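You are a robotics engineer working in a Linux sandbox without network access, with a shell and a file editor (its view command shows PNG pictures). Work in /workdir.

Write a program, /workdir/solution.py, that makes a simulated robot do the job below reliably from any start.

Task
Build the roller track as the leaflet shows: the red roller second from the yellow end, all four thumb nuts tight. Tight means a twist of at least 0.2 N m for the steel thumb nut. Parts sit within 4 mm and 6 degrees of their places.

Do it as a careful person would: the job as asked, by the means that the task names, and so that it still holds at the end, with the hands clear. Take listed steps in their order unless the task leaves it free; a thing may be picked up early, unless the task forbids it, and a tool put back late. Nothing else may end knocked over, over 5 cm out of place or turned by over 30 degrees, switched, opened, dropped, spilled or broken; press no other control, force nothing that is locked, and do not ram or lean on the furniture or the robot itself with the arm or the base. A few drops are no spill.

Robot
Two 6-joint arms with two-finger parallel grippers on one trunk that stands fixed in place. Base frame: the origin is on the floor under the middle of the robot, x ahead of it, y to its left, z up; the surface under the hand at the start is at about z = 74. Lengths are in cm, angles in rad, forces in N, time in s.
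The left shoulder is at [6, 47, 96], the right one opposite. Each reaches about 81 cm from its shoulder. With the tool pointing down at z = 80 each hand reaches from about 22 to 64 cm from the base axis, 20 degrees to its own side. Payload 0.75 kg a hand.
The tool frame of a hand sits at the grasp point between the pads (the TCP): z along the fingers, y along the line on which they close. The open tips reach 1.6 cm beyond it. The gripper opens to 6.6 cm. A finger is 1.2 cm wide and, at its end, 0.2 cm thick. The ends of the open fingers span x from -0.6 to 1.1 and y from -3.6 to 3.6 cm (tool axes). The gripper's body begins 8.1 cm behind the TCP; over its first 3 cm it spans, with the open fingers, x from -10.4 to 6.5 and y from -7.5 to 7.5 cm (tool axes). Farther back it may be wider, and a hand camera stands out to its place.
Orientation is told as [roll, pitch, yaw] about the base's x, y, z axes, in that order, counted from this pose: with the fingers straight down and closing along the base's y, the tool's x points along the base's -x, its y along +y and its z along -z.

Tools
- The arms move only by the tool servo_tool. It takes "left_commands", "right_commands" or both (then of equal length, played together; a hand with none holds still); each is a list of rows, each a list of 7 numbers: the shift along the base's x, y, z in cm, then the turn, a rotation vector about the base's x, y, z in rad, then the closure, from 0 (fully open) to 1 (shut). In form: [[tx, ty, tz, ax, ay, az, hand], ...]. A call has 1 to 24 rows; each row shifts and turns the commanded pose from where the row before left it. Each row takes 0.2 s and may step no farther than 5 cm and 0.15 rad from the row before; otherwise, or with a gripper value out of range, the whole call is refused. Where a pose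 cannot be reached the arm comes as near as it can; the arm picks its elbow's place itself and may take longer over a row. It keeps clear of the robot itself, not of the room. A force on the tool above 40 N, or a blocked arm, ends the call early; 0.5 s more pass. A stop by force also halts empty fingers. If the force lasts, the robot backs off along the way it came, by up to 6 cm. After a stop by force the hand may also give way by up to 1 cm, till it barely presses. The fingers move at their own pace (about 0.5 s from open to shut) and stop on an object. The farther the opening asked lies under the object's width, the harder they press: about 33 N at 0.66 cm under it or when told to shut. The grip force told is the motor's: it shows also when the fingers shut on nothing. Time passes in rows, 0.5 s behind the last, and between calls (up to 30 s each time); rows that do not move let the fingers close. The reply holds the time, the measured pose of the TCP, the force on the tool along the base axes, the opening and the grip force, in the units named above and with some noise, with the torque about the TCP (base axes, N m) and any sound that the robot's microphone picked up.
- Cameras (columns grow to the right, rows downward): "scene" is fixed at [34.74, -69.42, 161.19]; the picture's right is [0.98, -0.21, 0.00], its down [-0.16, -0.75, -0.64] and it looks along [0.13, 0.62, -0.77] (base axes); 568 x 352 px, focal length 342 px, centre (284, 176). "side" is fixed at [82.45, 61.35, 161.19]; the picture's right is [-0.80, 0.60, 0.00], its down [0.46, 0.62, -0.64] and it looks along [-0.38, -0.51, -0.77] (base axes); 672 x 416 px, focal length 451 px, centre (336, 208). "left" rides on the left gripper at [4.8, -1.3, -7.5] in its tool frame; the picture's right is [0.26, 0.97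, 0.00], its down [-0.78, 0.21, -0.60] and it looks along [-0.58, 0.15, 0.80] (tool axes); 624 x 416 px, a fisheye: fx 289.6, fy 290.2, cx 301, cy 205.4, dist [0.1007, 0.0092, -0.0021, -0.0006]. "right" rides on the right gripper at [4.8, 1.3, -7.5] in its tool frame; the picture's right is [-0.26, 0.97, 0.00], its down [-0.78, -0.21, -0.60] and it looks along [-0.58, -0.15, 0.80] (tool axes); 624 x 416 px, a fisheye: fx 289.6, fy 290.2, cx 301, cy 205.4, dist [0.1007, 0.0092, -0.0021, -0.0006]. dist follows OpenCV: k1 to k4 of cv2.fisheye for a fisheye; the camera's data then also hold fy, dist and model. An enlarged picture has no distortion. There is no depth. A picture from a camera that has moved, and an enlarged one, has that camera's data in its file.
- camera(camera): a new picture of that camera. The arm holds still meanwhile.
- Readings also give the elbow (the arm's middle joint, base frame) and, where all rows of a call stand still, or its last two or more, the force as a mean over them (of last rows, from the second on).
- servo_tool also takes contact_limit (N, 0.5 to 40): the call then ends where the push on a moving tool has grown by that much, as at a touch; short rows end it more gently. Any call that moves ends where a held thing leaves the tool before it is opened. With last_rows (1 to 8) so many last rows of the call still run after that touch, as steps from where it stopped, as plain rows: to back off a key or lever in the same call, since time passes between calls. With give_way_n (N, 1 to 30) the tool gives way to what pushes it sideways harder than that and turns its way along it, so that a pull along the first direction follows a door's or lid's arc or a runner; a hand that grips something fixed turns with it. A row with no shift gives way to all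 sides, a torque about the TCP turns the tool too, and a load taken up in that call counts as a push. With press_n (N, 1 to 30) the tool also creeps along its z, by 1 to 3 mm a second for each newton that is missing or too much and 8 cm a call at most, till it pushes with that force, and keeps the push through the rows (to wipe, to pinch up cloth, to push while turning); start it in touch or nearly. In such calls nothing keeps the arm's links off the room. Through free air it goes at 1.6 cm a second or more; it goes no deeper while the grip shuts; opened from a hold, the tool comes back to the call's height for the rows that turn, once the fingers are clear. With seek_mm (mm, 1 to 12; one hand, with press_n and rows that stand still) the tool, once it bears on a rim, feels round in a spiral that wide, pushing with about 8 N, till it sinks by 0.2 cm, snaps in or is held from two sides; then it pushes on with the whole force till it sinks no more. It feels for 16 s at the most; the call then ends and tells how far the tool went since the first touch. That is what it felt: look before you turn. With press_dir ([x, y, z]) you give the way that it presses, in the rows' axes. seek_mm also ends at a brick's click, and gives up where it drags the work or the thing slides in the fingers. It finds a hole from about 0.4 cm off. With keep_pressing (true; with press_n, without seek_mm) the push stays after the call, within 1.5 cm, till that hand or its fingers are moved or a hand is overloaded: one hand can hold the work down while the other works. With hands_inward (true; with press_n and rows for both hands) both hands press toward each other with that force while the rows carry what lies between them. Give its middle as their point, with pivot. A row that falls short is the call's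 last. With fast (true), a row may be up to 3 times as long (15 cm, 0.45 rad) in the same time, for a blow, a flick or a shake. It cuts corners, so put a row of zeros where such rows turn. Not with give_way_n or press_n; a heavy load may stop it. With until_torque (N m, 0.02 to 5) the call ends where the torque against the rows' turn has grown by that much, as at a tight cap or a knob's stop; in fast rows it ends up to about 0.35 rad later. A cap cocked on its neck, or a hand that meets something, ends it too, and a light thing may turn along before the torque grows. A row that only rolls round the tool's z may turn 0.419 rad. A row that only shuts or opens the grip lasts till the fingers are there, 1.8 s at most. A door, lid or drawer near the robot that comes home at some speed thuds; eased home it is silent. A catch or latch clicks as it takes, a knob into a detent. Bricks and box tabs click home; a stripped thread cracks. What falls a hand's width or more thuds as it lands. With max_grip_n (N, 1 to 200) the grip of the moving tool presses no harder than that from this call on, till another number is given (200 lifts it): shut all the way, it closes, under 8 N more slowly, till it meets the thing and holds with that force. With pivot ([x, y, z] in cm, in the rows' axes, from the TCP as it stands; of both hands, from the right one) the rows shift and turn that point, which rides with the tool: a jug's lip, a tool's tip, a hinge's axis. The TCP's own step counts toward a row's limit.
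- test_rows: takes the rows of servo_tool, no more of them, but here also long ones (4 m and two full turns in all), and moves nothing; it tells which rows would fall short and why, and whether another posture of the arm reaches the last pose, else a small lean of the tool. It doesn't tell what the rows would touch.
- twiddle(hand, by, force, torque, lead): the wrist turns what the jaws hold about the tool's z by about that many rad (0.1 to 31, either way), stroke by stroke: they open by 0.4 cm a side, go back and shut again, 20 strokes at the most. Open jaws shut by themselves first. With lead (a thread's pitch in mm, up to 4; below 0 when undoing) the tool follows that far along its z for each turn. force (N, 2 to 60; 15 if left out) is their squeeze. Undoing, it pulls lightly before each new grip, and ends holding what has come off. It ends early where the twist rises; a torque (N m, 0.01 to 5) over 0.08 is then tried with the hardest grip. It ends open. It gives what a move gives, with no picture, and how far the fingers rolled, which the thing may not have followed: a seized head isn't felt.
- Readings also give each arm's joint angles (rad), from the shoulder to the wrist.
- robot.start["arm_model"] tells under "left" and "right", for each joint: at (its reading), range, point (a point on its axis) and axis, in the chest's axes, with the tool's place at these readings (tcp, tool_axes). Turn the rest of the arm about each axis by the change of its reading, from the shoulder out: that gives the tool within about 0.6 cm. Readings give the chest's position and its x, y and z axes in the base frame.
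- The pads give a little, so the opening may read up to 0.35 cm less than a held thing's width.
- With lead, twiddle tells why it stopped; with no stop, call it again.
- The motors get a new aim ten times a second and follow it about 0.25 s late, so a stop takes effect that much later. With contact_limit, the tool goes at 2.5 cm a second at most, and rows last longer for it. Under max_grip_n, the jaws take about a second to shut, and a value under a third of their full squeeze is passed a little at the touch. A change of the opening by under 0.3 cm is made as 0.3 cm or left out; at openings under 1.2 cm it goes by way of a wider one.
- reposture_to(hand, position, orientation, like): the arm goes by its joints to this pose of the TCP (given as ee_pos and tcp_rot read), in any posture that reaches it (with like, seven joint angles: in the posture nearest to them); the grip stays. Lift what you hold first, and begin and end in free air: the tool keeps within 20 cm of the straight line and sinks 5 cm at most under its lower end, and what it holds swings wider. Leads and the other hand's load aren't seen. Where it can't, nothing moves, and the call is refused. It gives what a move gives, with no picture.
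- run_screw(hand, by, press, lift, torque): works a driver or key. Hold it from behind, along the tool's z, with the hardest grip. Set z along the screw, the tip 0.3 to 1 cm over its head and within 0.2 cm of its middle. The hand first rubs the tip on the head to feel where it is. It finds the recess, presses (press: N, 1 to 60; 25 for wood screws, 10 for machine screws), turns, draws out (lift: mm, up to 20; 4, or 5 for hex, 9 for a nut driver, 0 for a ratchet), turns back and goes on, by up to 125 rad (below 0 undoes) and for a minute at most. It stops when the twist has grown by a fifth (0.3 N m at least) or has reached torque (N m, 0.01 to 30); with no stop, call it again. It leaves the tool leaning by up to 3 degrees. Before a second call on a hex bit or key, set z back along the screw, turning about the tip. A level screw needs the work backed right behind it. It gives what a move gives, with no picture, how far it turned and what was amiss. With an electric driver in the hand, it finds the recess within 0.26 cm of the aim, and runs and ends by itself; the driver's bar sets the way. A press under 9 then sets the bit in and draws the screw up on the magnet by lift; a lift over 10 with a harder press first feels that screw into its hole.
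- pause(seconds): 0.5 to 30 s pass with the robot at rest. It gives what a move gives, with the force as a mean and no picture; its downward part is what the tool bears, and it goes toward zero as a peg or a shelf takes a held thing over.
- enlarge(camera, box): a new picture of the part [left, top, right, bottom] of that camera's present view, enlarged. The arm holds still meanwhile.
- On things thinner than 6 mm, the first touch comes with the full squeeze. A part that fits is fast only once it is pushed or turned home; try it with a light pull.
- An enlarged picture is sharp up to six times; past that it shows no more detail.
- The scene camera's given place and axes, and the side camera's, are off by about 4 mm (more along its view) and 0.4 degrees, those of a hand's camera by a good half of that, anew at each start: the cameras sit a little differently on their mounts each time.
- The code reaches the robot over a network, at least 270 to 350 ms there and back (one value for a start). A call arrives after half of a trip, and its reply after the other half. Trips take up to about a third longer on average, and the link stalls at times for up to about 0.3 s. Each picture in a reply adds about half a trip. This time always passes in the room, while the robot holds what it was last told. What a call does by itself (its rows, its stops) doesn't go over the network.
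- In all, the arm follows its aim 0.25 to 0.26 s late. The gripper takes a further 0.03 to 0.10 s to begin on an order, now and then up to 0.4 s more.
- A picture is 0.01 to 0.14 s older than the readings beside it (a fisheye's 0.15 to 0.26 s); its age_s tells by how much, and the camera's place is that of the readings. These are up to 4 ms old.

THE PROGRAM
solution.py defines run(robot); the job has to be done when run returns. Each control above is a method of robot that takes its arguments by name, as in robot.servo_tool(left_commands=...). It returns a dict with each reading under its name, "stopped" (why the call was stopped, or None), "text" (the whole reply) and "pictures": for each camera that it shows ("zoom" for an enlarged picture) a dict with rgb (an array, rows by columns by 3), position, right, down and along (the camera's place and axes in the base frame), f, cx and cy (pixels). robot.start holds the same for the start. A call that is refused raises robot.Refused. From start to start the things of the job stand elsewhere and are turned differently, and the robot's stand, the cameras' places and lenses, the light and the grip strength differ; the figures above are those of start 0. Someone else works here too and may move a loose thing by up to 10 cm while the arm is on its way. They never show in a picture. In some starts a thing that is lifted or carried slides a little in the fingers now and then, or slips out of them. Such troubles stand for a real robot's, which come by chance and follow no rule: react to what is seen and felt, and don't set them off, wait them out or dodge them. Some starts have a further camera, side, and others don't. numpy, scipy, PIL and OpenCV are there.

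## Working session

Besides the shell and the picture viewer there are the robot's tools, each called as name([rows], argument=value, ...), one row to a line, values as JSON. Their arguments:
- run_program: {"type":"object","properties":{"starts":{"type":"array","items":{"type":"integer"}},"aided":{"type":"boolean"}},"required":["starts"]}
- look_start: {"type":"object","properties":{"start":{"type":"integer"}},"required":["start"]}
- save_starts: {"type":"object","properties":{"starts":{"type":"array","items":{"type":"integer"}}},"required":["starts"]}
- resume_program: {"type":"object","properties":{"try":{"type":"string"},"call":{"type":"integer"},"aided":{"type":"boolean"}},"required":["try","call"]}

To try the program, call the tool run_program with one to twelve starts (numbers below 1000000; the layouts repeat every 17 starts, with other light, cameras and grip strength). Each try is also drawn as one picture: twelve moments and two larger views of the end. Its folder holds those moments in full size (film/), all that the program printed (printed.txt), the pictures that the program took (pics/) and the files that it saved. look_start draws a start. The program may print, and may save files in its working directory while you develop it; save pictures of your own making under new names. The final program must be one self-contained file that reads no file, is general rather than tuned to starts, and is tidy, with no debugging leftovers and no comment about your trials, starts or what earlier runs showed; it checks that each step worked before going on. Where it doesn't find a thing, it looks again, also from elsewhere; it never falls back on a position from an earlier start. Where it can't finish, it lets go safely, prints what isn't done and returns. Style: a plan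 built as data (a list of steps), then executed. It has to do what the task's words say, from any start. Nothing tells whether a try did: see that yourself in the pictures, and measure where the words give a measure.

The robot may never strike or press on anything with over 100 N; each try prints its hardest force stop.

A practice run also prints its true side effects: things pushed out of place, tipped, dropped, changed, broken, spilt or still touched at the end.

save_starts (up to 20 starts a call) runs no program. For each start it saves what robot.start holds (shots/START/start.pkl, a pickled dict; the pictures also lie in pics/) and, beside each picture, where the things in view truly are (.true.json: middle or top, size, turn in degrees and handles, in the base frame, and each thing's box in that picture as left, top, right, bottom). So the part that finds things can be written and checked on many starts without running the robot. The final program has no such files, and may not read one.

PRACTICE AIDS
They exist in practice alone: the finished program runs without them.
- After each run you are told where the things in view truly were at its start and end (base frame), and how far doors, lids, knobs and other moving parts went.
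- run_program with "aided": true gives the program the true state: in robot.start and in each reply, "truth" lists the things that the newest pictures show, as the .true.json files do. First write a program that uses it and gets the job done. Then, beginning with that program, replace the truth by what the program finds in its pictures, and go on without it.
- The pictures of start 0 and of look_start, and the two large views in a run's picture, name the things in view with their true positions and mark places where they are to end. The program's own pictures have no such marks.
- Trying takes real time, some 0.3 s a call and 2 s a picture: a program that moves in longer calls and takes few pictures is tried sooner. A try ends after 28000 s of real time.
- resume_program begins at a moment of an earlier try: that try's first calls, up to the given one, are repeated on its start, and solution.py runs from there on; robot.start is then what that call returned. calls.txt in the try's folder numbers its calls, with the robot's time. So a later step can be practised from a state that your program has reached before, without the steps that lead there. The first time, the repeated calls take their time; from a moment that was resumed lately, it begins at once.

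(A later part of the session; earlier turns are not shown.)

View /tmp/v.png

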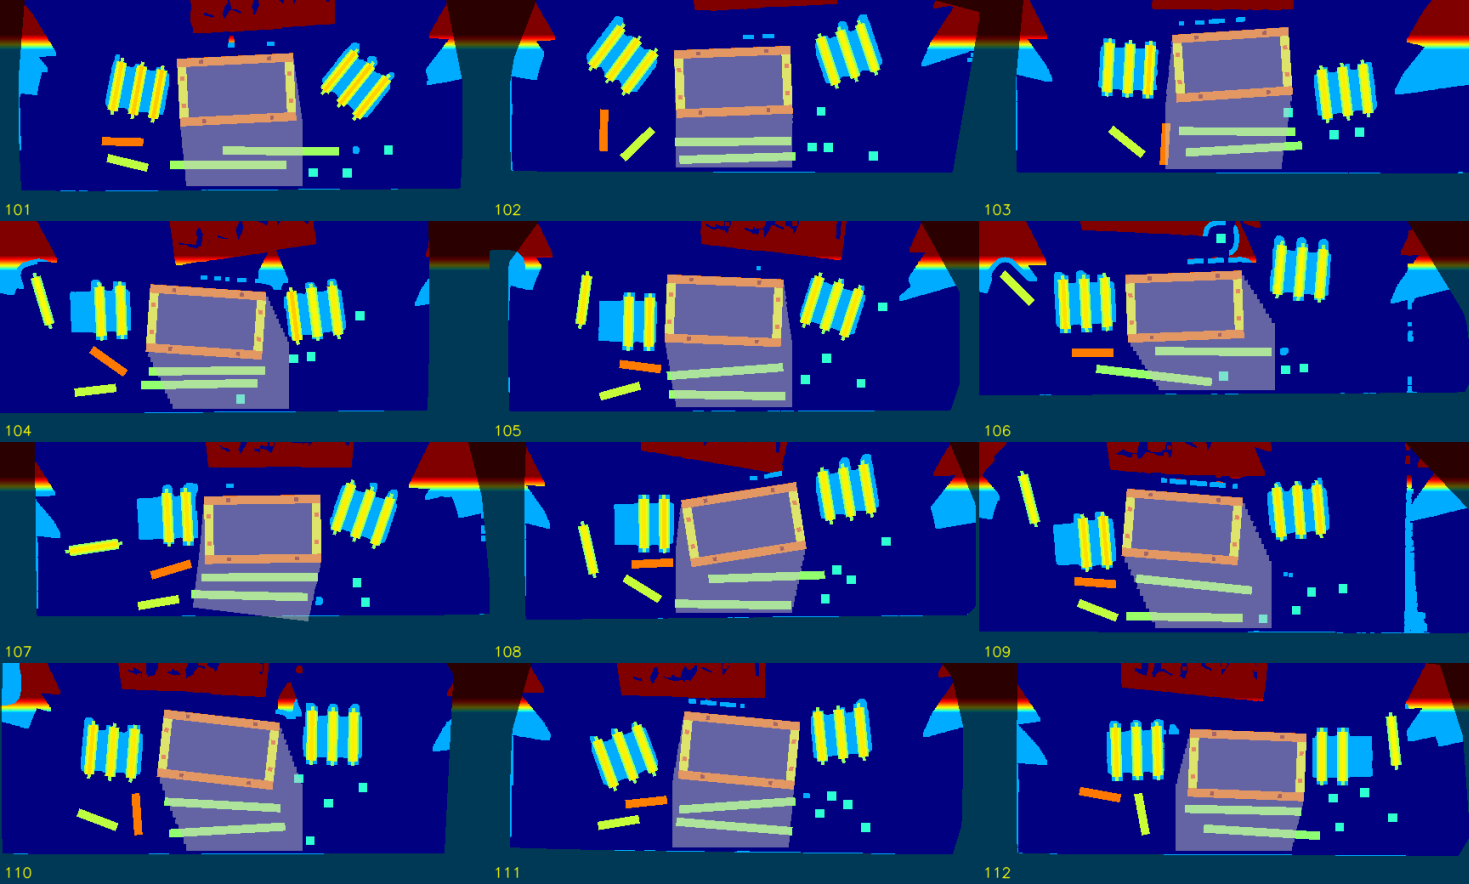

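```bash
cd /workdir/dev; ls -la . src; wc -l src/*; cat src/a_head.py src/b_shapes.py
```

```text
.:
total 156
drwxr-xr-x 4 agent agent 4096 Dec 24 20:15 .
drwxr-xr-x 7 agent agent 4096 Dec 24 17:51 ..
-rw-r--r-- 1 agent agent 1290 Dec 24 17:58 an1.py
-rw-r--r-- 1 agent agent 2418 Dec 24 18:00 ba0.py
-rw-r--r-- 1 agent agent  971 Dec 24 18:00 ba1.py
-rw-r--r-- 1 agent agent  515 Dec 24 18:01 ba2.py
-rw-r--r-- 1 agent agent 2010 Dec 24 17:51 base.py
-rw-r--r-- 1 agent agent  906 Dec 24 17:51 e1.py
-rw-r--r-- 1 agent agent 2355 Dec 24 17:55 e2.py
-rw-r--r-- 1 agent agent 2718 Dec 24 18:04 e3.py
-rw-r--r-- 1 agent agent  963 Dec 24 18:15 fing.py
-rw-r--r-- 1 agent agent 1322 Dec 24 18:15 fing2.py
-rw-r--r-- 1 agent agent 8271 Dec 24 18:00 geo.py
-rw-r--r-- 1 agent agent 1310 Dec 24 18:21 k0.py
-rw-r--r-- 1 agent agent 3081 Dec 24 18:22 k1.py
-rw-r--r-- 1 agent agent 1326 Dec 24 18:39 ld.py
-rwxr-xr-x 1 agent agent  455 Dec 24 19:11 mk.sh
-rw-r--r-- 1 agent agent  591 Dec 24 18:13 mont.py
-rw-r--r-- 1 agent agent  621 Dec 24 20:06 o1.py
-rw-r--r-- 1 agent agent 1439 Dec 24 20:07 o2.py
-rw-r--r-- 1 agent agent 1912 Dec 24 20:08 o3.py
-rw-r--r-- 1 agent agent 1410 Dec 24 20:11 o4.py
-rw-r--r-- 1 agent agent 1619 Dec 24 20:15 o5.py
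drwxr-xr-x 3 agent agent 4096 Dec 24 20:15 old
drwxr-xr-x 2 agent agent 4096 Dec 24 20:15 src
-rw-r--r-- 1 agent agent 1985 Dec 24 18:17 t1.py
-rw-r--r-- 1 agent agent 1277 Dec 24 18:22 t2.py
-rw-r--r-- 1 agent agent 1553 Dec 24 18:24 t3.py
-rw-r--r-- 1 agent agent 2491 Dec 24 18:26 t4.py
-rw-r--r-- 1 agent agent 1453 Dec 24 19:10 v.py
-rw-r--r-- 1 agent agent 2515 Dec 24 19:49 x0.py
-rw-r--r-- 1 agent agent 2160 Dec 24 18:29 x1.py
-rw-r--r-- 1 agent agent 1197 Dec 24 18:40 x2.py
-rw-r--r-- 1 agent agent  823 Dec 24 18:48 x3.py
-rw-r--r-- 1 agent agent 1582 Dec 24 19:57 x4.py
-rw-r--r-- 1 agent agent 1094 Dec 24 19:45 x5.py
-rw-r--r-- 1 agent agent 2847 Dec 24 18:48 xa.py

src:
total 100
drwxr-xr-x 2 agent agent  4096 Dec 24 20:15 .
drwxr-xr-x 4 agent agent  4096 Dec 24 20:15 ..
-rw-r--r-- 1 agent agent  2590 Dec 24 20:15 a_head.py
-rw-r--r-- 1 agent agent 11570 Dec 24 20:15 b_shapes.py
-rw-r--r-- 1 agent agent 10094 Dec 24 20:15 c_vision.py
-rw-r--r-- 1 agent agent 14645 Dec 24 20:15 d_arm.py
-rw-r--r-- 1 agent agent 13090 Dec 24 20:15 e_bench.py
-rw-r--r-- 1 agent agent  6283 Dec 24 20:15 e_overview.py
-rw-r--r-- 1 agent agent 10585 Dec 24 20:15 f_watch.py
-rw-r--r-- 1 agent agent 10506 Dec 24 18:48 g_hands.py
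   99 src/a_head.py
  229 src/b_shapes.py
  176 src/c_vision.py
  303 src/d_arm.py
  224 src/e_bench.py
  116 src/e_overview.py
  195 src/f_watch.py
  195 src/g_hands.py
 1537 total
"""Builds the roller track of the leaflet with two soft arms.

Every part is found, gripped and set in by fitting its known shape to the pictures of the hand cameras.
The far side of the frame lies beyond the reach of an upright hand, so the rails are first laid aside,
parts are passed to the hand that needs them, and the frame is drawn to the front of the table.
Lengths are in cm, angles in rad, and a pose is a 4 x 4 matrix.
"""
import itertools
from dataclasses import dataclass

import cv2
import numpy as np
from scipy.spatial.transform import Rotation

cv2.setNumThreads(1)

TABLE = 74.0
HANDS = ("left", "right")
SIDE = {"left": 1.0, "right": -1.0}
OTHER = {"left": "right", "right": "left"}
FULL_OPENING = 6.6
FINGERTIP = 1.75
FINGERTIP_CORNERS = np.array([(0.9, 0, 1.75), (-0.35, 0, 1.85)])
X, Y, Z = np.eye(3)


# ---------------------------------------------------------------- poses

def rotation(vector):
    return cv2.Rodrigues(np.asarray(vector, float))[0]


def rotation_vector(matrix):
    return Rotation.from_matrix(matrix).as_rotvec()


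def pose(position=(0, 0, 0), axes=None):
    result = np.eye(4)
    result[:3, 3] = position
    if axes is not None:
        result[:3, :3] = axes
    return result


def flat(x, y, yaw, z=TABLE):
    return pose((x, y, z), rotation(yaw * Z))


def heading(placed):
    return np.arctan2(placed[1, 0], placed[0, 0])


def inverse(placed):
    return pose(-placed[:3, :3].T @ placed[:3, 3], placed[:3, :3].T)


def carry(placed, points):
    return points @ placed[:3, :3].T + placed[:3, 3]


def shifted(placed, shift):
    return pose(shift) @ placed


def from_twist(twist):
    return pose(twist[:3], rotation(twist[3:]))


def to_twist(placed):
    return np.r_[placed[:3, 3], rotation_vector(placed[:3, :3])]


def wrapped(angle):
    return (angle + np.pi) % (2 * np.pi) - np.pi


def between(start, end, share):
    return start @ from_twist(share * to_twist(inverse(start) @ end))


def adjoint(placed):
    axes, result = placed[:3, :3], np.zeros((6, 6))
    result[:3, :3] = result[3:, 3:] = axes
    result[:3, 3:] = np.cross(placed[:3, 3], axes.T).T
    return result


def spread(shifts, turns, pivot=np.eye(4)):
    """The covariance of a body's pose, in its own axes, that may shift along and turn about the pivot's axes."""
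    root = adjoint(pivot) * np.r_[np.broadcast_to(shifts, 3), np.broadcast_to(turns, 3)]
    return root @ root.T


def unit(vector):
    return vector / np.maximum(np.linalg.norm(vector, axis=-1, keepdims=True), 1e-9)


def dot(first, second):
    return np.sum(first * second, axis=-1)


# ---------------------------------------------------------------- shapes

# A cue weighs the relative change of red, green and blue that tells a face from what lies beside it.
ANY = (0, 0, 0)
LIGHT = (0.33, 0.34, 0.33)
METAL = (-0.5, 0, 1.5)
NEUTRAL = (-2, 0, 2)
YELLOW = (0.5, 0.5, -1)
BLUE = (-1, 0, 1)
RED = (1, -1, 0)
DARK = (-1, 0, 0)


class Shape:
    """Points on the edges of a body, its round rods, and boxes that hide what lies behind it."""

    def __init__(self):
        self.edges = np.zeros((0, 6, 3))
        self.rods = []
        self.boxes = []

    def add(self, points, along, face, side, cue, inner_cue):
        """Edge points between two faces: `cue` holds where they lie on the outline, `inner_cue` elsewhere."""
        fields = [np.broadcast_to(field, points.shape) for field in (points, along, face, side, cue, inner_cue)]
        self.edges = np.concatenate([self.edges, np.stack(fields, axis=1)])

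    def line(self, start, end, face, side, cue, inner_cue=None, gap=0.35):
        start, end = np.array(start, float), np.array(end, float)
        count = max(1, round(np.linalg.norm(end - start) / gap) - 1)
        points = np.linspace(start, end, count + 2)[1:-1]
        self.add(points, unit(end - start), face, side, cue, cue if inner_cue is None else inner_cue)

    def ring(self, centre, axis, radius, kind, cue, inner_cue=None, count=16):
        """A circle: the "rim" of an end face, a "hole" or a "spot" in a face, or a "band" round a rod."""
        angles = np.arange(count)[:, None] * 2 * np.pi / count
        first = np.cross(axis, X if abs(axis[0]) < 0.9 else Y)
        out = np.cos(angles) * first + np.sin(angles) * np.cross(axis, first)
        face, side = {"rim": (axis, out), "hole": (axis, axis - 0.01 * out), "spot": (axis, axis + 0.01 * out),
                      "band": (out, out + 0.01 * axis)}[kind]
        self.add(centre + radius * out, np.cross(axis, out), face, unit(side), cue,
                 cue if inner_cue is None else inner_cue)

    def rod(self, start, end, radius, cue=ANY, gap=0.3):
        start, end = np.array(start, float), np.array(end, float)
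        count = max(3, round(np.linalg.norm(end - start) / gap))
        self.rods.append((np.linspace(start, end, count), unit(end - start), radius, np.array(cue, float)))

    def top(self, low, high, cue, inner_cue=None, ends=True):
        (x0, y0), (x1, y1, z) = low[:2], high
        for y, side in ((y0, -Y), (y1, Y)):
            self.line((x0, y, z), (x1, y, z), Z, side, cue, inner_cue)
        for x, side in ((x0, -X), (x1, X)) if ends else ():
            self.line((x, y0, z), (x, y1, z), Z, side, cue, inner_cue, gap=0.25)

    def include(self, other, placed, edges=True):
        """Adds another shape that stands square to this one."""
        turn = placed[:3, :3].T
        self.boxes += [np.sort(carry(placed, np.array(box, float)), axis=0) for box in other.boxes]
        if edges:
            moved = other.edges.copy()
            moved[:, 0] = carry(placed, moved[:, 0])
            moved[:, 1:4] = moved[:, 1:4] @ turn
            self.edges = np.concatenate([self.edges, moved])
            self.rods += [(carry(placed, points), axis @ turn, radius, cue) for points, axis, radius, cue in other.rods]
        return self

    def hides(self, points, eye):
        hidden = np.zeros(len(points), bool)
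        rays = eye - points
        rays = np.where(np.abs(rays) < 1e-9, 1e-9, rays)
        for low, high in self.boxes:
            first, second = (np.add(low, 0.03) - points) / rays, (np.subtract(high, 0.03) - points) / rays
            enters, leaves = np.minimum(first, second).max(axis=1), np.maximum(first, second).min(axis=1)
            hidden |= (leaves > np.maximum(enters, 0)) & (enters < 1)
        return hidden

    def seen_from(self, eye):
        """The edge points in view, with their directions, the way off their face, and their cues."""
        points, along, face, side, cue, inner_cue = self.edges.transpose(1, 0, 2)
        sight = unit(eye - points)
        face_seen, side_seen = dot(sight, face) > 0.02, dot(sight, side) > 0.02
        blend = dot(face, side)[:, None]
        off = unit(np.where(face_seen[:, None], side - blend * face, face - blend * side))
        cue = np.where((face_seen & side_seen)[:, None], inner_cue, cue)
        found = [np.stack([points, along, off, cue], axis=1)[face_seen | side_seen]]
        found[0] = found[0][~self.hides(found[0][:, 0], eye)]
        for middle, axis, radius, cue in self.rods:
            toward = eye - middle[0] - axis * dot(eye - middle[0], axis)
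            lean = min(radius / np.linalg.norm(toward), 0.99)
            for sign in (-1, 1):
                off = lean * unit(toward) + sign * np.sqrt(1 - lean ** 2) * np.cross(axis, unit(toward))
                rows = np.stack(np.broadcast_arrays(middle + radius * off, axis, off, cue), axis=1)
                found.append(rows if radius > 1 and len(self.boxes) < 3 else rows[~self.hides(rows[:, 0], eye)])
        return np.concatenate(found).transpose(1, 0, 2)


# The frame's x runs toward its yellow end, and its z up from the table.
FRAME_LENGTH, FRAME_OUTER, FRAME_INNER, WALL_TOP = 17.0, 9.8, 7.5, 4.8
SLOTS = (12.5, 7.5, 2.5, -2.5, -7.5, -12.5)
SLOT_FLOOR, AXLE_RADIUS = 3.8, 0.35
STUD_X, STUD_Y, STUD_TOP = 10.0, 8.7, 8.1
BAR_X, BAR_TOP, PIN_Y, PIN_TOP = 15.8, 3.0, 4.0, 5.2


def stud_shape(foot):
    shape = Shape()
    shape.rod((0, 0, foot + 0.25), (0, 0, STUD_TOP - 0.15), 0.3, gap=0.15 if foot > WALL_TOP else 0.3)
    shape.ring(STUD_TOP * Z, Z, 0.228, "spot", ANY, count=10)
    return shape


def frame_shape():
    shape = Shape()
    bounds = np.r_[-FRAME_LENGTH - 0.635, sorted(SLOTS), FRAME_LENGTH + 0.635]
    for y0, y1 in ((-FRAME_OUTER, -FRAME_INNER), (FRAME_INNER, FRAME_OUTER)):
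        shape.boxes.append(((-FRAME_LENGTH, y0, 0), (FRAME_LENGTH, y1, SLOT_FLOOR)))
        for start, end in zip(bounds[:-1] + 0.635, bounds[1:] - 0.635):
            shape.top((start, y0), (end, y1, WALL_TOP), METAL)
            shape.boxes.append(((start, y0, 0), (end, y1, WALL_TOP)))
        for x in SLOTS:
            for y, side in ((y0, -Y), (y1, Y)):
                shape.line((x - 0.435, y, SLOT_FLOOR), (x + 0.435, y, SLOT_FLOOR), Z, side, METAL, gap=0.25)
        for x in (-STUD_X, STUD_X):
            shape.include(stud_shape(WALL_TOP), pose((x, np.sign(y0) * STUD_Y, 0)))
    for x, cue, inner_cue in ((BAR_X, YELLOW, LIGHT), (-BAR_X, DARK, ANY)):
        shape.boxes.append(((x - 1.2, -FRAME_INNER, 0), (x + 1.2, FRAME_INNER, BAR_TOP)))
        for side in (-X, X):
            middle = np.array([x, 0, BAR_TOP]) + 1.19 * side
            shape.line(middle - FRAME_INNER * Y, middle + FRAME_INNER * Y, Z, side, cue, inner_cue)
        for y in (-PIN_Y, PIN_Y):
            shape.rod((x, y, BAR_TOP + 0.5), (x, y, PIN_TOP - 0.2), 0.4, METAL)
            shape.ring(np.array([x, y, PIN_TOP]), Z, 0.25, "spot", LIGHT, count=10)
    return shape


def bar_shape(size, hole_x, hole_radius, cue):
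    """A bar along x with two upright holes."""
    shape = Shape()
    x, y, z = np.divide(size, 2)
    shape.boxes.append(((-x, -y, -z), (x, y, z)))
    shape.top((-x, -y), (x, y, z), cue, ANY if cue == DARK else LIGHT)
    for sign in (-1, 1):
        shape.ring(np.array([sign * hole_x, 0, z]), Z, hole_radius, "hole", LIGHT)
        shape.line((-x, sign * y, -z), (x, sign * y, -z), sign * Y, -Z, cue, gap=0.9)
        shape.line((sign * x, -y, -z), (sign * x, y, -z), sign * X, -Z, cue, gap=0.6)
        for other in (-1, 1):
            shape.line((sign * x, other * y, -z), (sign * x, other * y, z), sign * X, other * Y, cue, ANY, gap=0.5)
    return shape


def roller_shape(cue):
    """A roller along x."""
    shape = Shape()
    shape.rod(-6.4 * X, 6.4 * X, 1.5, cue)
    shape.boxes += [((-7.1, -1.37, -0.6), (7.1, 1.37, 0.6)), ((-7.1, -1.05, -1.05), (7.1, 1.05, 1.05))]
    for side in (-X, X):
        shape.ring(6.6 * side, side, 1.5, "band", LIGHT if cue == ANY else RED, count=40)
        shape.rod(7.4 * side, 8.25 * side, AXLE_RADIUS, gap=0.2)
    return shape


def nut_shape():
    shape = Shape()
    shape.ring(0.71 * Z, Z, 1.17, "rim", ANY, count=48)
    shape.ring(0.71 * Z, Z, 0.3, "hole", LIGHT, count=24)
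    shape.rod(-0.4 * Z, 0.5 * Z, 1.19)
    shape.boxes.append(((-0.8, -0.8, -0.71), (0.8, 0.8, 0.71)))
    return shape


@dataclass(eq=False)
class Kind:
    """A sort of part. Its origin is in its middle, and the fingers close along its y."""
    name: str
    size: tuple
    shape: Shape
    colour: str
    offset: float       # how far off its middle it is gripped, so that the camera sees an end or a hole
    tips: float         # how high above its middle the fingertips end
    gripped: float      # what the opening reads while it is held
    entry: float        # how far it sinks after it first meets the frame
    round_about: int = None

    def grip(self, tilt):
        """The tool's pose in the part's axes. The pads meet the part half a centimetre above their lowest corner."""
        tool = pose(axes=rotation(tilt * Y) @ np.diag([1.0, -1.0, -1.0]))
        lowest = carry(tool, FINGERTIP_CORNERS)[:, 2].min()
        pad = carry(tool, np.array([0.2, 0, FINGERTIP - 0.5]))
        return shifted(tool, (self.offset - pad[0], 0, self.tips - lowest))

    def spins(self):
        """The turns that leave the part as it is, each with the lean that it gives the hand."""
        if self.round_about == 2:
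            return [(pose(axes=rotation(yaw * Z)), 0.0) for yaw in np.arange(12) * np.pi / 6]
        rolls = np.linspace(-0.36, 0.36, 9) if self.round_about == 0 else [0.0]
        return [(pose(axes=rotation(yaw * Z) @ rotation(roll * X)), abs(roll)) for yaw in (0, np.pi) for roll in rolls]

    def upright(self, placed):
        """The same place, told with the part's z as near to up as its roundness allows."""
        if self.round_about != 0:
            return placed
        across = unit(np.cross(Z, placed[:3, 0]))
        return pose(placed[:3, 3], np.stack([placed[:3, 0], across, np.cross(placed[:3, 0], across)], axis=1))


def bar_kind(name, size, hole_x, hole_radius, cue, colour, offset, bite, entry):
    shape = bar_shape(size, hole_x, hole_radius, cue)
    return Kind(name, size, shape, colour, offset, size[2] / 2 - bite, 2.13, entry)


RAIL = bar_kind("rail", (34, 2.2, 2.2), STUD_X, 0.36, BLUE, "blue", 6.2, 1.5, STUD_TOP - WALL_TOP)
END_STOP = bar_kind("end stop", (12, 2.2, 4.6), PIN_Y, 0.45, YELLOW, "yellow", 0.4, 2.1, PIN_TOP - BAR_TOP)
ENTRY_BLOCK = bar_kind("entry block", (12, 2.2, 2.6), PIN_Y, 0.46, DARK, "dark", 0.4, 1.3, PIN_TOP - BAR_TOP)
RED_ROLLER = Kind("red roller", (16.8, 3, 3), roller_shape(RED), "red", 3.0, -0.6, 2.87, 1.0, 0)
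PLAIN_ROLLER = Kind("plain roller", (16.8, 3, 3), roller_shape(ANY), "light", 3.0, -0.6, 2.87, 1.0, 0)
NUT = Kind("thumb nut", (2.4, 2.4, 1.42), nut_shape(), "grey", 0.0, -0.5, 2.36, 0.5, 2)

# The leaflet: each sort of part with its seats in the frame's axes, in the order of the steps.
AXLE_HEIGHT, RAIL_TOP, THREAD = SLOT_FLOOR + AXLE_RADIUS, WALL_TOP + 2.2, 0.6
LEAFLET = {
    RED_ROLLER: [flat(SLOTS[1], 0, np.pi / 2, AXLE_HEIGHT)],
    PLAIN_ROLLER: [flat(x, 0, np.pi / 2, AXLE_HEIGHT) for x in SLOTS if x != SLOTS[1]],
    END_STOP: [flat(BAR_X, 0, np.pi / 2, BAR_TOP + 2.3)],
    ENTRY_BLOCK: [flat(-BAR_X, 0, np.pi / 2, BAR_TOP + 1.3)],
    RAIL: [flat(0, y, 0, WALL_TOP + 1.1) for y in (-STUD_Y, STUD_Y)],
    NUT: [flat(x, y, 0, RAIL_TOP + 0.71) for x in (-STUD_X, STUD_X) for y in (-STUD_Y, STUD_Y)],
}
```

```bash
cd /workdir/dev; cat src/c_vision.py
```

```text
# ---------------------------------------------------------------- pictures

# Two convex pieces round one finger, in the tool's axes, with y counted from its pad.
FINGER = (np.array([(0.9, 0, 1.75), (-0.35, 0, 1.85), (0.9, 0.2, 1.75), (-0.35, 0.2, 1.85), (2.1, 0, -3.8),
                    (2.1, 2.3, -3.8), (-2.0, 0, -4.6), (-2.0, 2.3, -4.6)]),
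          np.array([(2.1, 0, -3.8), (2.1, 2.4, -3.8), (2.9, 0, -4.7), (2.9, 2.5, -4.7), (2.8, 0, -5.8), (2.8, 2.7, -5.8),
                    (2.1, 0, -7.3), (2.1, 2.7, -7.3), (-2.0, 0, -4.6), (-2.0, 2.7, -4.6), (-2.0, 0.6, -7.5),
                    (-2.0, 2.7, -7.5)]))


class Picture:
    """A picture with its lens. `camera` is where it was taken from, as far as that is known."""

    def __init__(self, shot):
        self.lens = {key: value for key, value in shot.items() if key != "rgb"}
        self.fisheye = shot.get("model") == "fisheye"
        self.rgb = cv2.GaussianBlur(shot["rgb"].astype(np.float32), (0, 0), 0.6)
        self.size = np.array(self.rgb.shape[1::-1])
        self.focal = np.array([shot["f"], shot.get("fy", shot["f"])])
        self.centre = np.array([shot["cx"], shot["cy"]])
        axes = Rotation.from_matrix(np.array([shot["right"], shot["down"], shot["along"]]).T).as_matrix()
        self.camera = pose(shot["position"], axes)
        self.blind = np.zeros(self.rgb.shape[:2], np.uint8)

    def project(self, points):
        """The pixels of points that are given in the camera's axes."""
        if not self.fisheye:
            return points[..., :2] / np.maximum(points[..., 2:], 0.05) * self.focal + self.centre
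        radius = np.maximum(np.hypot(points[..., 0], points[..., 1]), 1e-9)
        angle = np.minimum(np.arctan2(radius, points[..., 2]), 1.5)
        bent = angle * np.polyval([*self.lens["dist"][::-1], 1], angle ** 2)
        return points[..., :2] * (bent / radius)[..., None] * self.focal + self.centre

    def shows(self, pixels, margin=3):
        inside = np.all((pixels >= margin) & (pixels < self.size - margin - 1), axis=-1)
        cells = np.clip(pixels, 0, self.size - 1).astype(int)
        return inside & (self.blind[cells[..., 1], cells[..., 0]] == 0)

    def sample(self, pixels, method=cv2.INTER_LINEAR):
        return cv2.remap(self.rgb, pixels.astype(np.float32), None, method, borderMode=cv2.BORDER_REPLICATE)

    def edge_score(self, pixels, across, cue, blur):
        """For each row of pixels, how well the picture's slopes there suit edges of these directions and cues."""
        smooth = cv2.GaussianBlur(np.log(self.rgb + 12), (0, 0), blur) * np.float32(blur)
        pixels = pixels.astype(np.float32)
        fall = 0
        for axis in (0, 1):
            slope = cv2.Sobel(smooth, -1, 1 - axis, axis, scale=-0.3) * (self.blind == 0)[..., None]
            fall = fall + cv2.remap(slope, pixels, None, cv2.INTER_LINEAR) * across[:, axis, None].astype(np.float32)
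        suits = np.where(cue.any(axis=1), np.einsum("dpc,pc->dp", fall, cue.astype(np.float32)),
                         np.linalg.norm(fall, axis=2) / 3.5)
        return np.clip(suits, -0.1, 0.25).mean(axis=1)

    def mask_fingers(self, mount, opening, margin):
        self.blind[:] = 0
        for piece, side in itertools.product(FINGER, (-1, 1)):
            corners = (piece + opening / 2 * Y) * (1, side, 1)
            chords = np.linspace(corners[:, None], corners[None], 5).reshape(-1, 3)
            pixels = self.project(carry(inverse(mount), chords))
            cv2.fillConvexPoly(self.blind, cv2.convexHull(np.clip(pixels, -5000, 5000).round().astype(np.int32)), 1)
        width = 2 * round(margin * self.focal[0]) + 1
        self.blind = cv2.dilate(self.blind, cv2.getStructuringElement(cv2.MORPH_ELLIPSE, (width, width)))
        if self.fisheye:
            columns, rows = np.meshgrid(*map(np.arange, self.size))
            self.blind[np.hypot(columns - self.centre[0], rows - self.centre[1]) > 355] = 1


@dataclass
class Fit:
    """A body's pose in the camera's axes, what the picture tells of it, and the share of its edges that showed."""
    placed: np.ndarray
    information: np.ndarray
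    quality: float
    count: int


class Outline:
    """The edges of a shape as they should appear in a picture."""

    def __init__(self, picture, shape, placed, obstacles):
        self.picture = picture
        points, along, off, cue = shape.seen_from(inverse(placed)[:3, 3])
        in_camera = carry(placed, points)
        pixels = picture.project(in_camera)
        keep = picture.shows(pixels) & (in_camera[:, 2] > 0.5)
        for obstacle, where in obstacles:
            keep &= ~obstacle.hides(carry(inverse(where), in_camera), inverse(where)[:3, 3])
        self.points, self.cue, self.pixels = points[keep], cue[keep], pixels[keep]
        self.along = unit(picture.project(carry(placed, self.points + 0.01 * along[keep])) - self.pixels)
        across = self.along[:, ::-1] * (-1, 1)
        outward = picture.project(carry(placed, self.points + 0.01 * off[keep])) - self.pixels
        self.across = across * np.where(dot(across, outward) < 0, -1, 1)[:, None]

    def profiles(self, reach):
        """Across each edge: the offsets, how well the change there suits the cue, and how strong it is."""
        offsets = np.arange(-reach - 2, reach + 2.01, 0.5)
        line = self.pixels[:, None] + offsets[:, None] * self.across[:, None]
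        colours = sum(self.picture.sample(line + step * self.along[:, None]) for step in (-1.3, 0, 1.3)) / 3
        fall = colours[:, :-4] - colours[:, 4:]
        relative = fall / (colours[:, :-4] + colours[:, 4:] + 24) * 2
        suits = np.where(self.cue.any(axis=1)[:, None], dot(relative, self.cue[:, None]),
                         np.linalg.norm(relative, axis=2) / 2)
        return offsets[2:-2], suits, np.linalg.norm(fall, axis=2)

    def match(self, reach):
        """For each edge point, how far off the most likely edge in the picture lies, and whether there is one."""
        offsets, suits, strength = self.profiles(reach)
        signal = strength if reach <= 2 else suits
        peak = (signal[:, 1:-1] >= signal[:, :-2]) & (signal[:, 1:-1] > signal[:, 2:]) & (suits[:, 1:-1] > 0.04)
        score = peak * np.sqrt(np.clip(suits[:, 1:-1], 0, 0.5)) * np.exp(-(offsets[1:-1] / reach) ** 2)
        best, rows = score.argmax(axis=1), np.arange(len(score))
        before, at, after = (signal[rows, best + step] for step in range(3))
        found = score[rows, best] > 0
        return offsets[best + 1] + found * 0.25 * (before - after) / np.minimum(before - 2 * at + after, -1e-6), found


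def pixel_slopes(picture, placed, points):
    """How the pixels of a body's points move with a twist of that body."""
    here = picture.project(carry(placed, points))
    nudged = [picture.project(carry(placed @ from_twist(step), points)) for step in np.eye(6) * 1e-4]
    return np.stack([there - here for there in nudged], axis=-1) / 1e-4


def fit_shape(picture, shape, guess, looseness, reaches=(6, 4, 2.5, 1.5, 1.5), obstacles=(), start=None):
    """Moves a shape from its guessed pose, as far as the covariance allows, until it lies on the picture's edges."""
    prior = np.linalg.inv(looseness)
    placed = guess if start is None else start
    for reach in reaches:
        outline = Outline(picture, shape, placed, obstacles)
        if len(outline.points) < 12:
            return Fit(guess, np.zeros((6, 6)), 0.0, 0)
        offsets, found = outline.match(reach)
        points, across = outline.points[found], outline.across[found]
        slopes = np.einsum("pij,pi->pj", pixel_slopes(picture, placed, points), across)
        miss, scale = -offsets[found], max(0.5, 0.35 * reach)
        strayed, step = to_twist(inverse(guess) @ placed), np.zeros(6)
        for _ in range(5):
            weights = 1 / (1 + ((miss + slopes @ step) / scale) ** 2) ** 2 / (2 * scale) ** 2
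            information = (slopes.T * weights) @ slopes
            step = -np.linalg.solve(information + prior, (slopes.T * weights) @ miss + prior @ strayed)
        placed = placed @ from_twist(step)
    hits = np.sum(np.abs(miss + slopes @ step) < 1.0)
    return Fit(placed, information, hits / len(found), len(found))


def search_shape(picture, shape, guess, looseness, obstacles=(), draws=2500, tries=4, enough=0.75):
    """Like fit_shape, for a guess that may be far off: draws poses by the covariance and fits the likeliest."""
    outline = Outline(picture, shape, guess, obstacles)
    if len(outline.points) < 12:
        return Fit(guess, np.zeros((6, 6)), 0.0, 0)
    few = np.linspace(0, len(outline.points) - 1, min(len(outline.points), 220)).astype(int)
    slopes = pixel_slopes(picture, guess, outline.points[few]) @ np.linalg.cholesky(looseness)
    width = np.sqrt(np.mean(np.sum(slopes ** 2, axis=(1, 2))))
    if width < 2.5:
        return fit_shape(picture, shape, guess, looseness, obstacles=obstacles)
    random = np.random.default_rng(0)
    steps = 1.3 * random.normal(size=(draws, 6))
    for blur, keep in ((max(1.5, width / 7), 40), (max(1.2, width / 14), 12), (1.0, 12)):
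        pixels = outline.pixels[few] + np.einsum("pij,dj->dpi", slopes, steps)
        score = picture.edge_score(pixels, outline.across[few], outline.cue[few], blur) - 0.001 * dot(steps, steps)
        likeliest = np.argsort(-score)[:keep]
        found, places = steps[likeliest], pixels[likeliest]
        steps = np.r_[found, np.repeat(found, 400 // keep + 20, axis=0)]
        steps[keep:] += random.normal(size=steps[keep:].shape) * 0.9 * blur / width
    best, tried = None, []
    for step, place in zip(found, places):
        if len(tried) < tries and all(np.abs(place - other).mean() > 2 for other in tried):
            tried.append(place)
            start = guess @ from_twist(np.linalg.cholesky(looseness) @ step)
            fit = fit_shape(picture, shape, guess, looseness, (7, 5, 3.5, 2.5, 1.5, 1.5), obstacles, start)
            best = fit if best is None or fit.quality > best.quality else best
            if best.quality > enough:
                break
    return best
```

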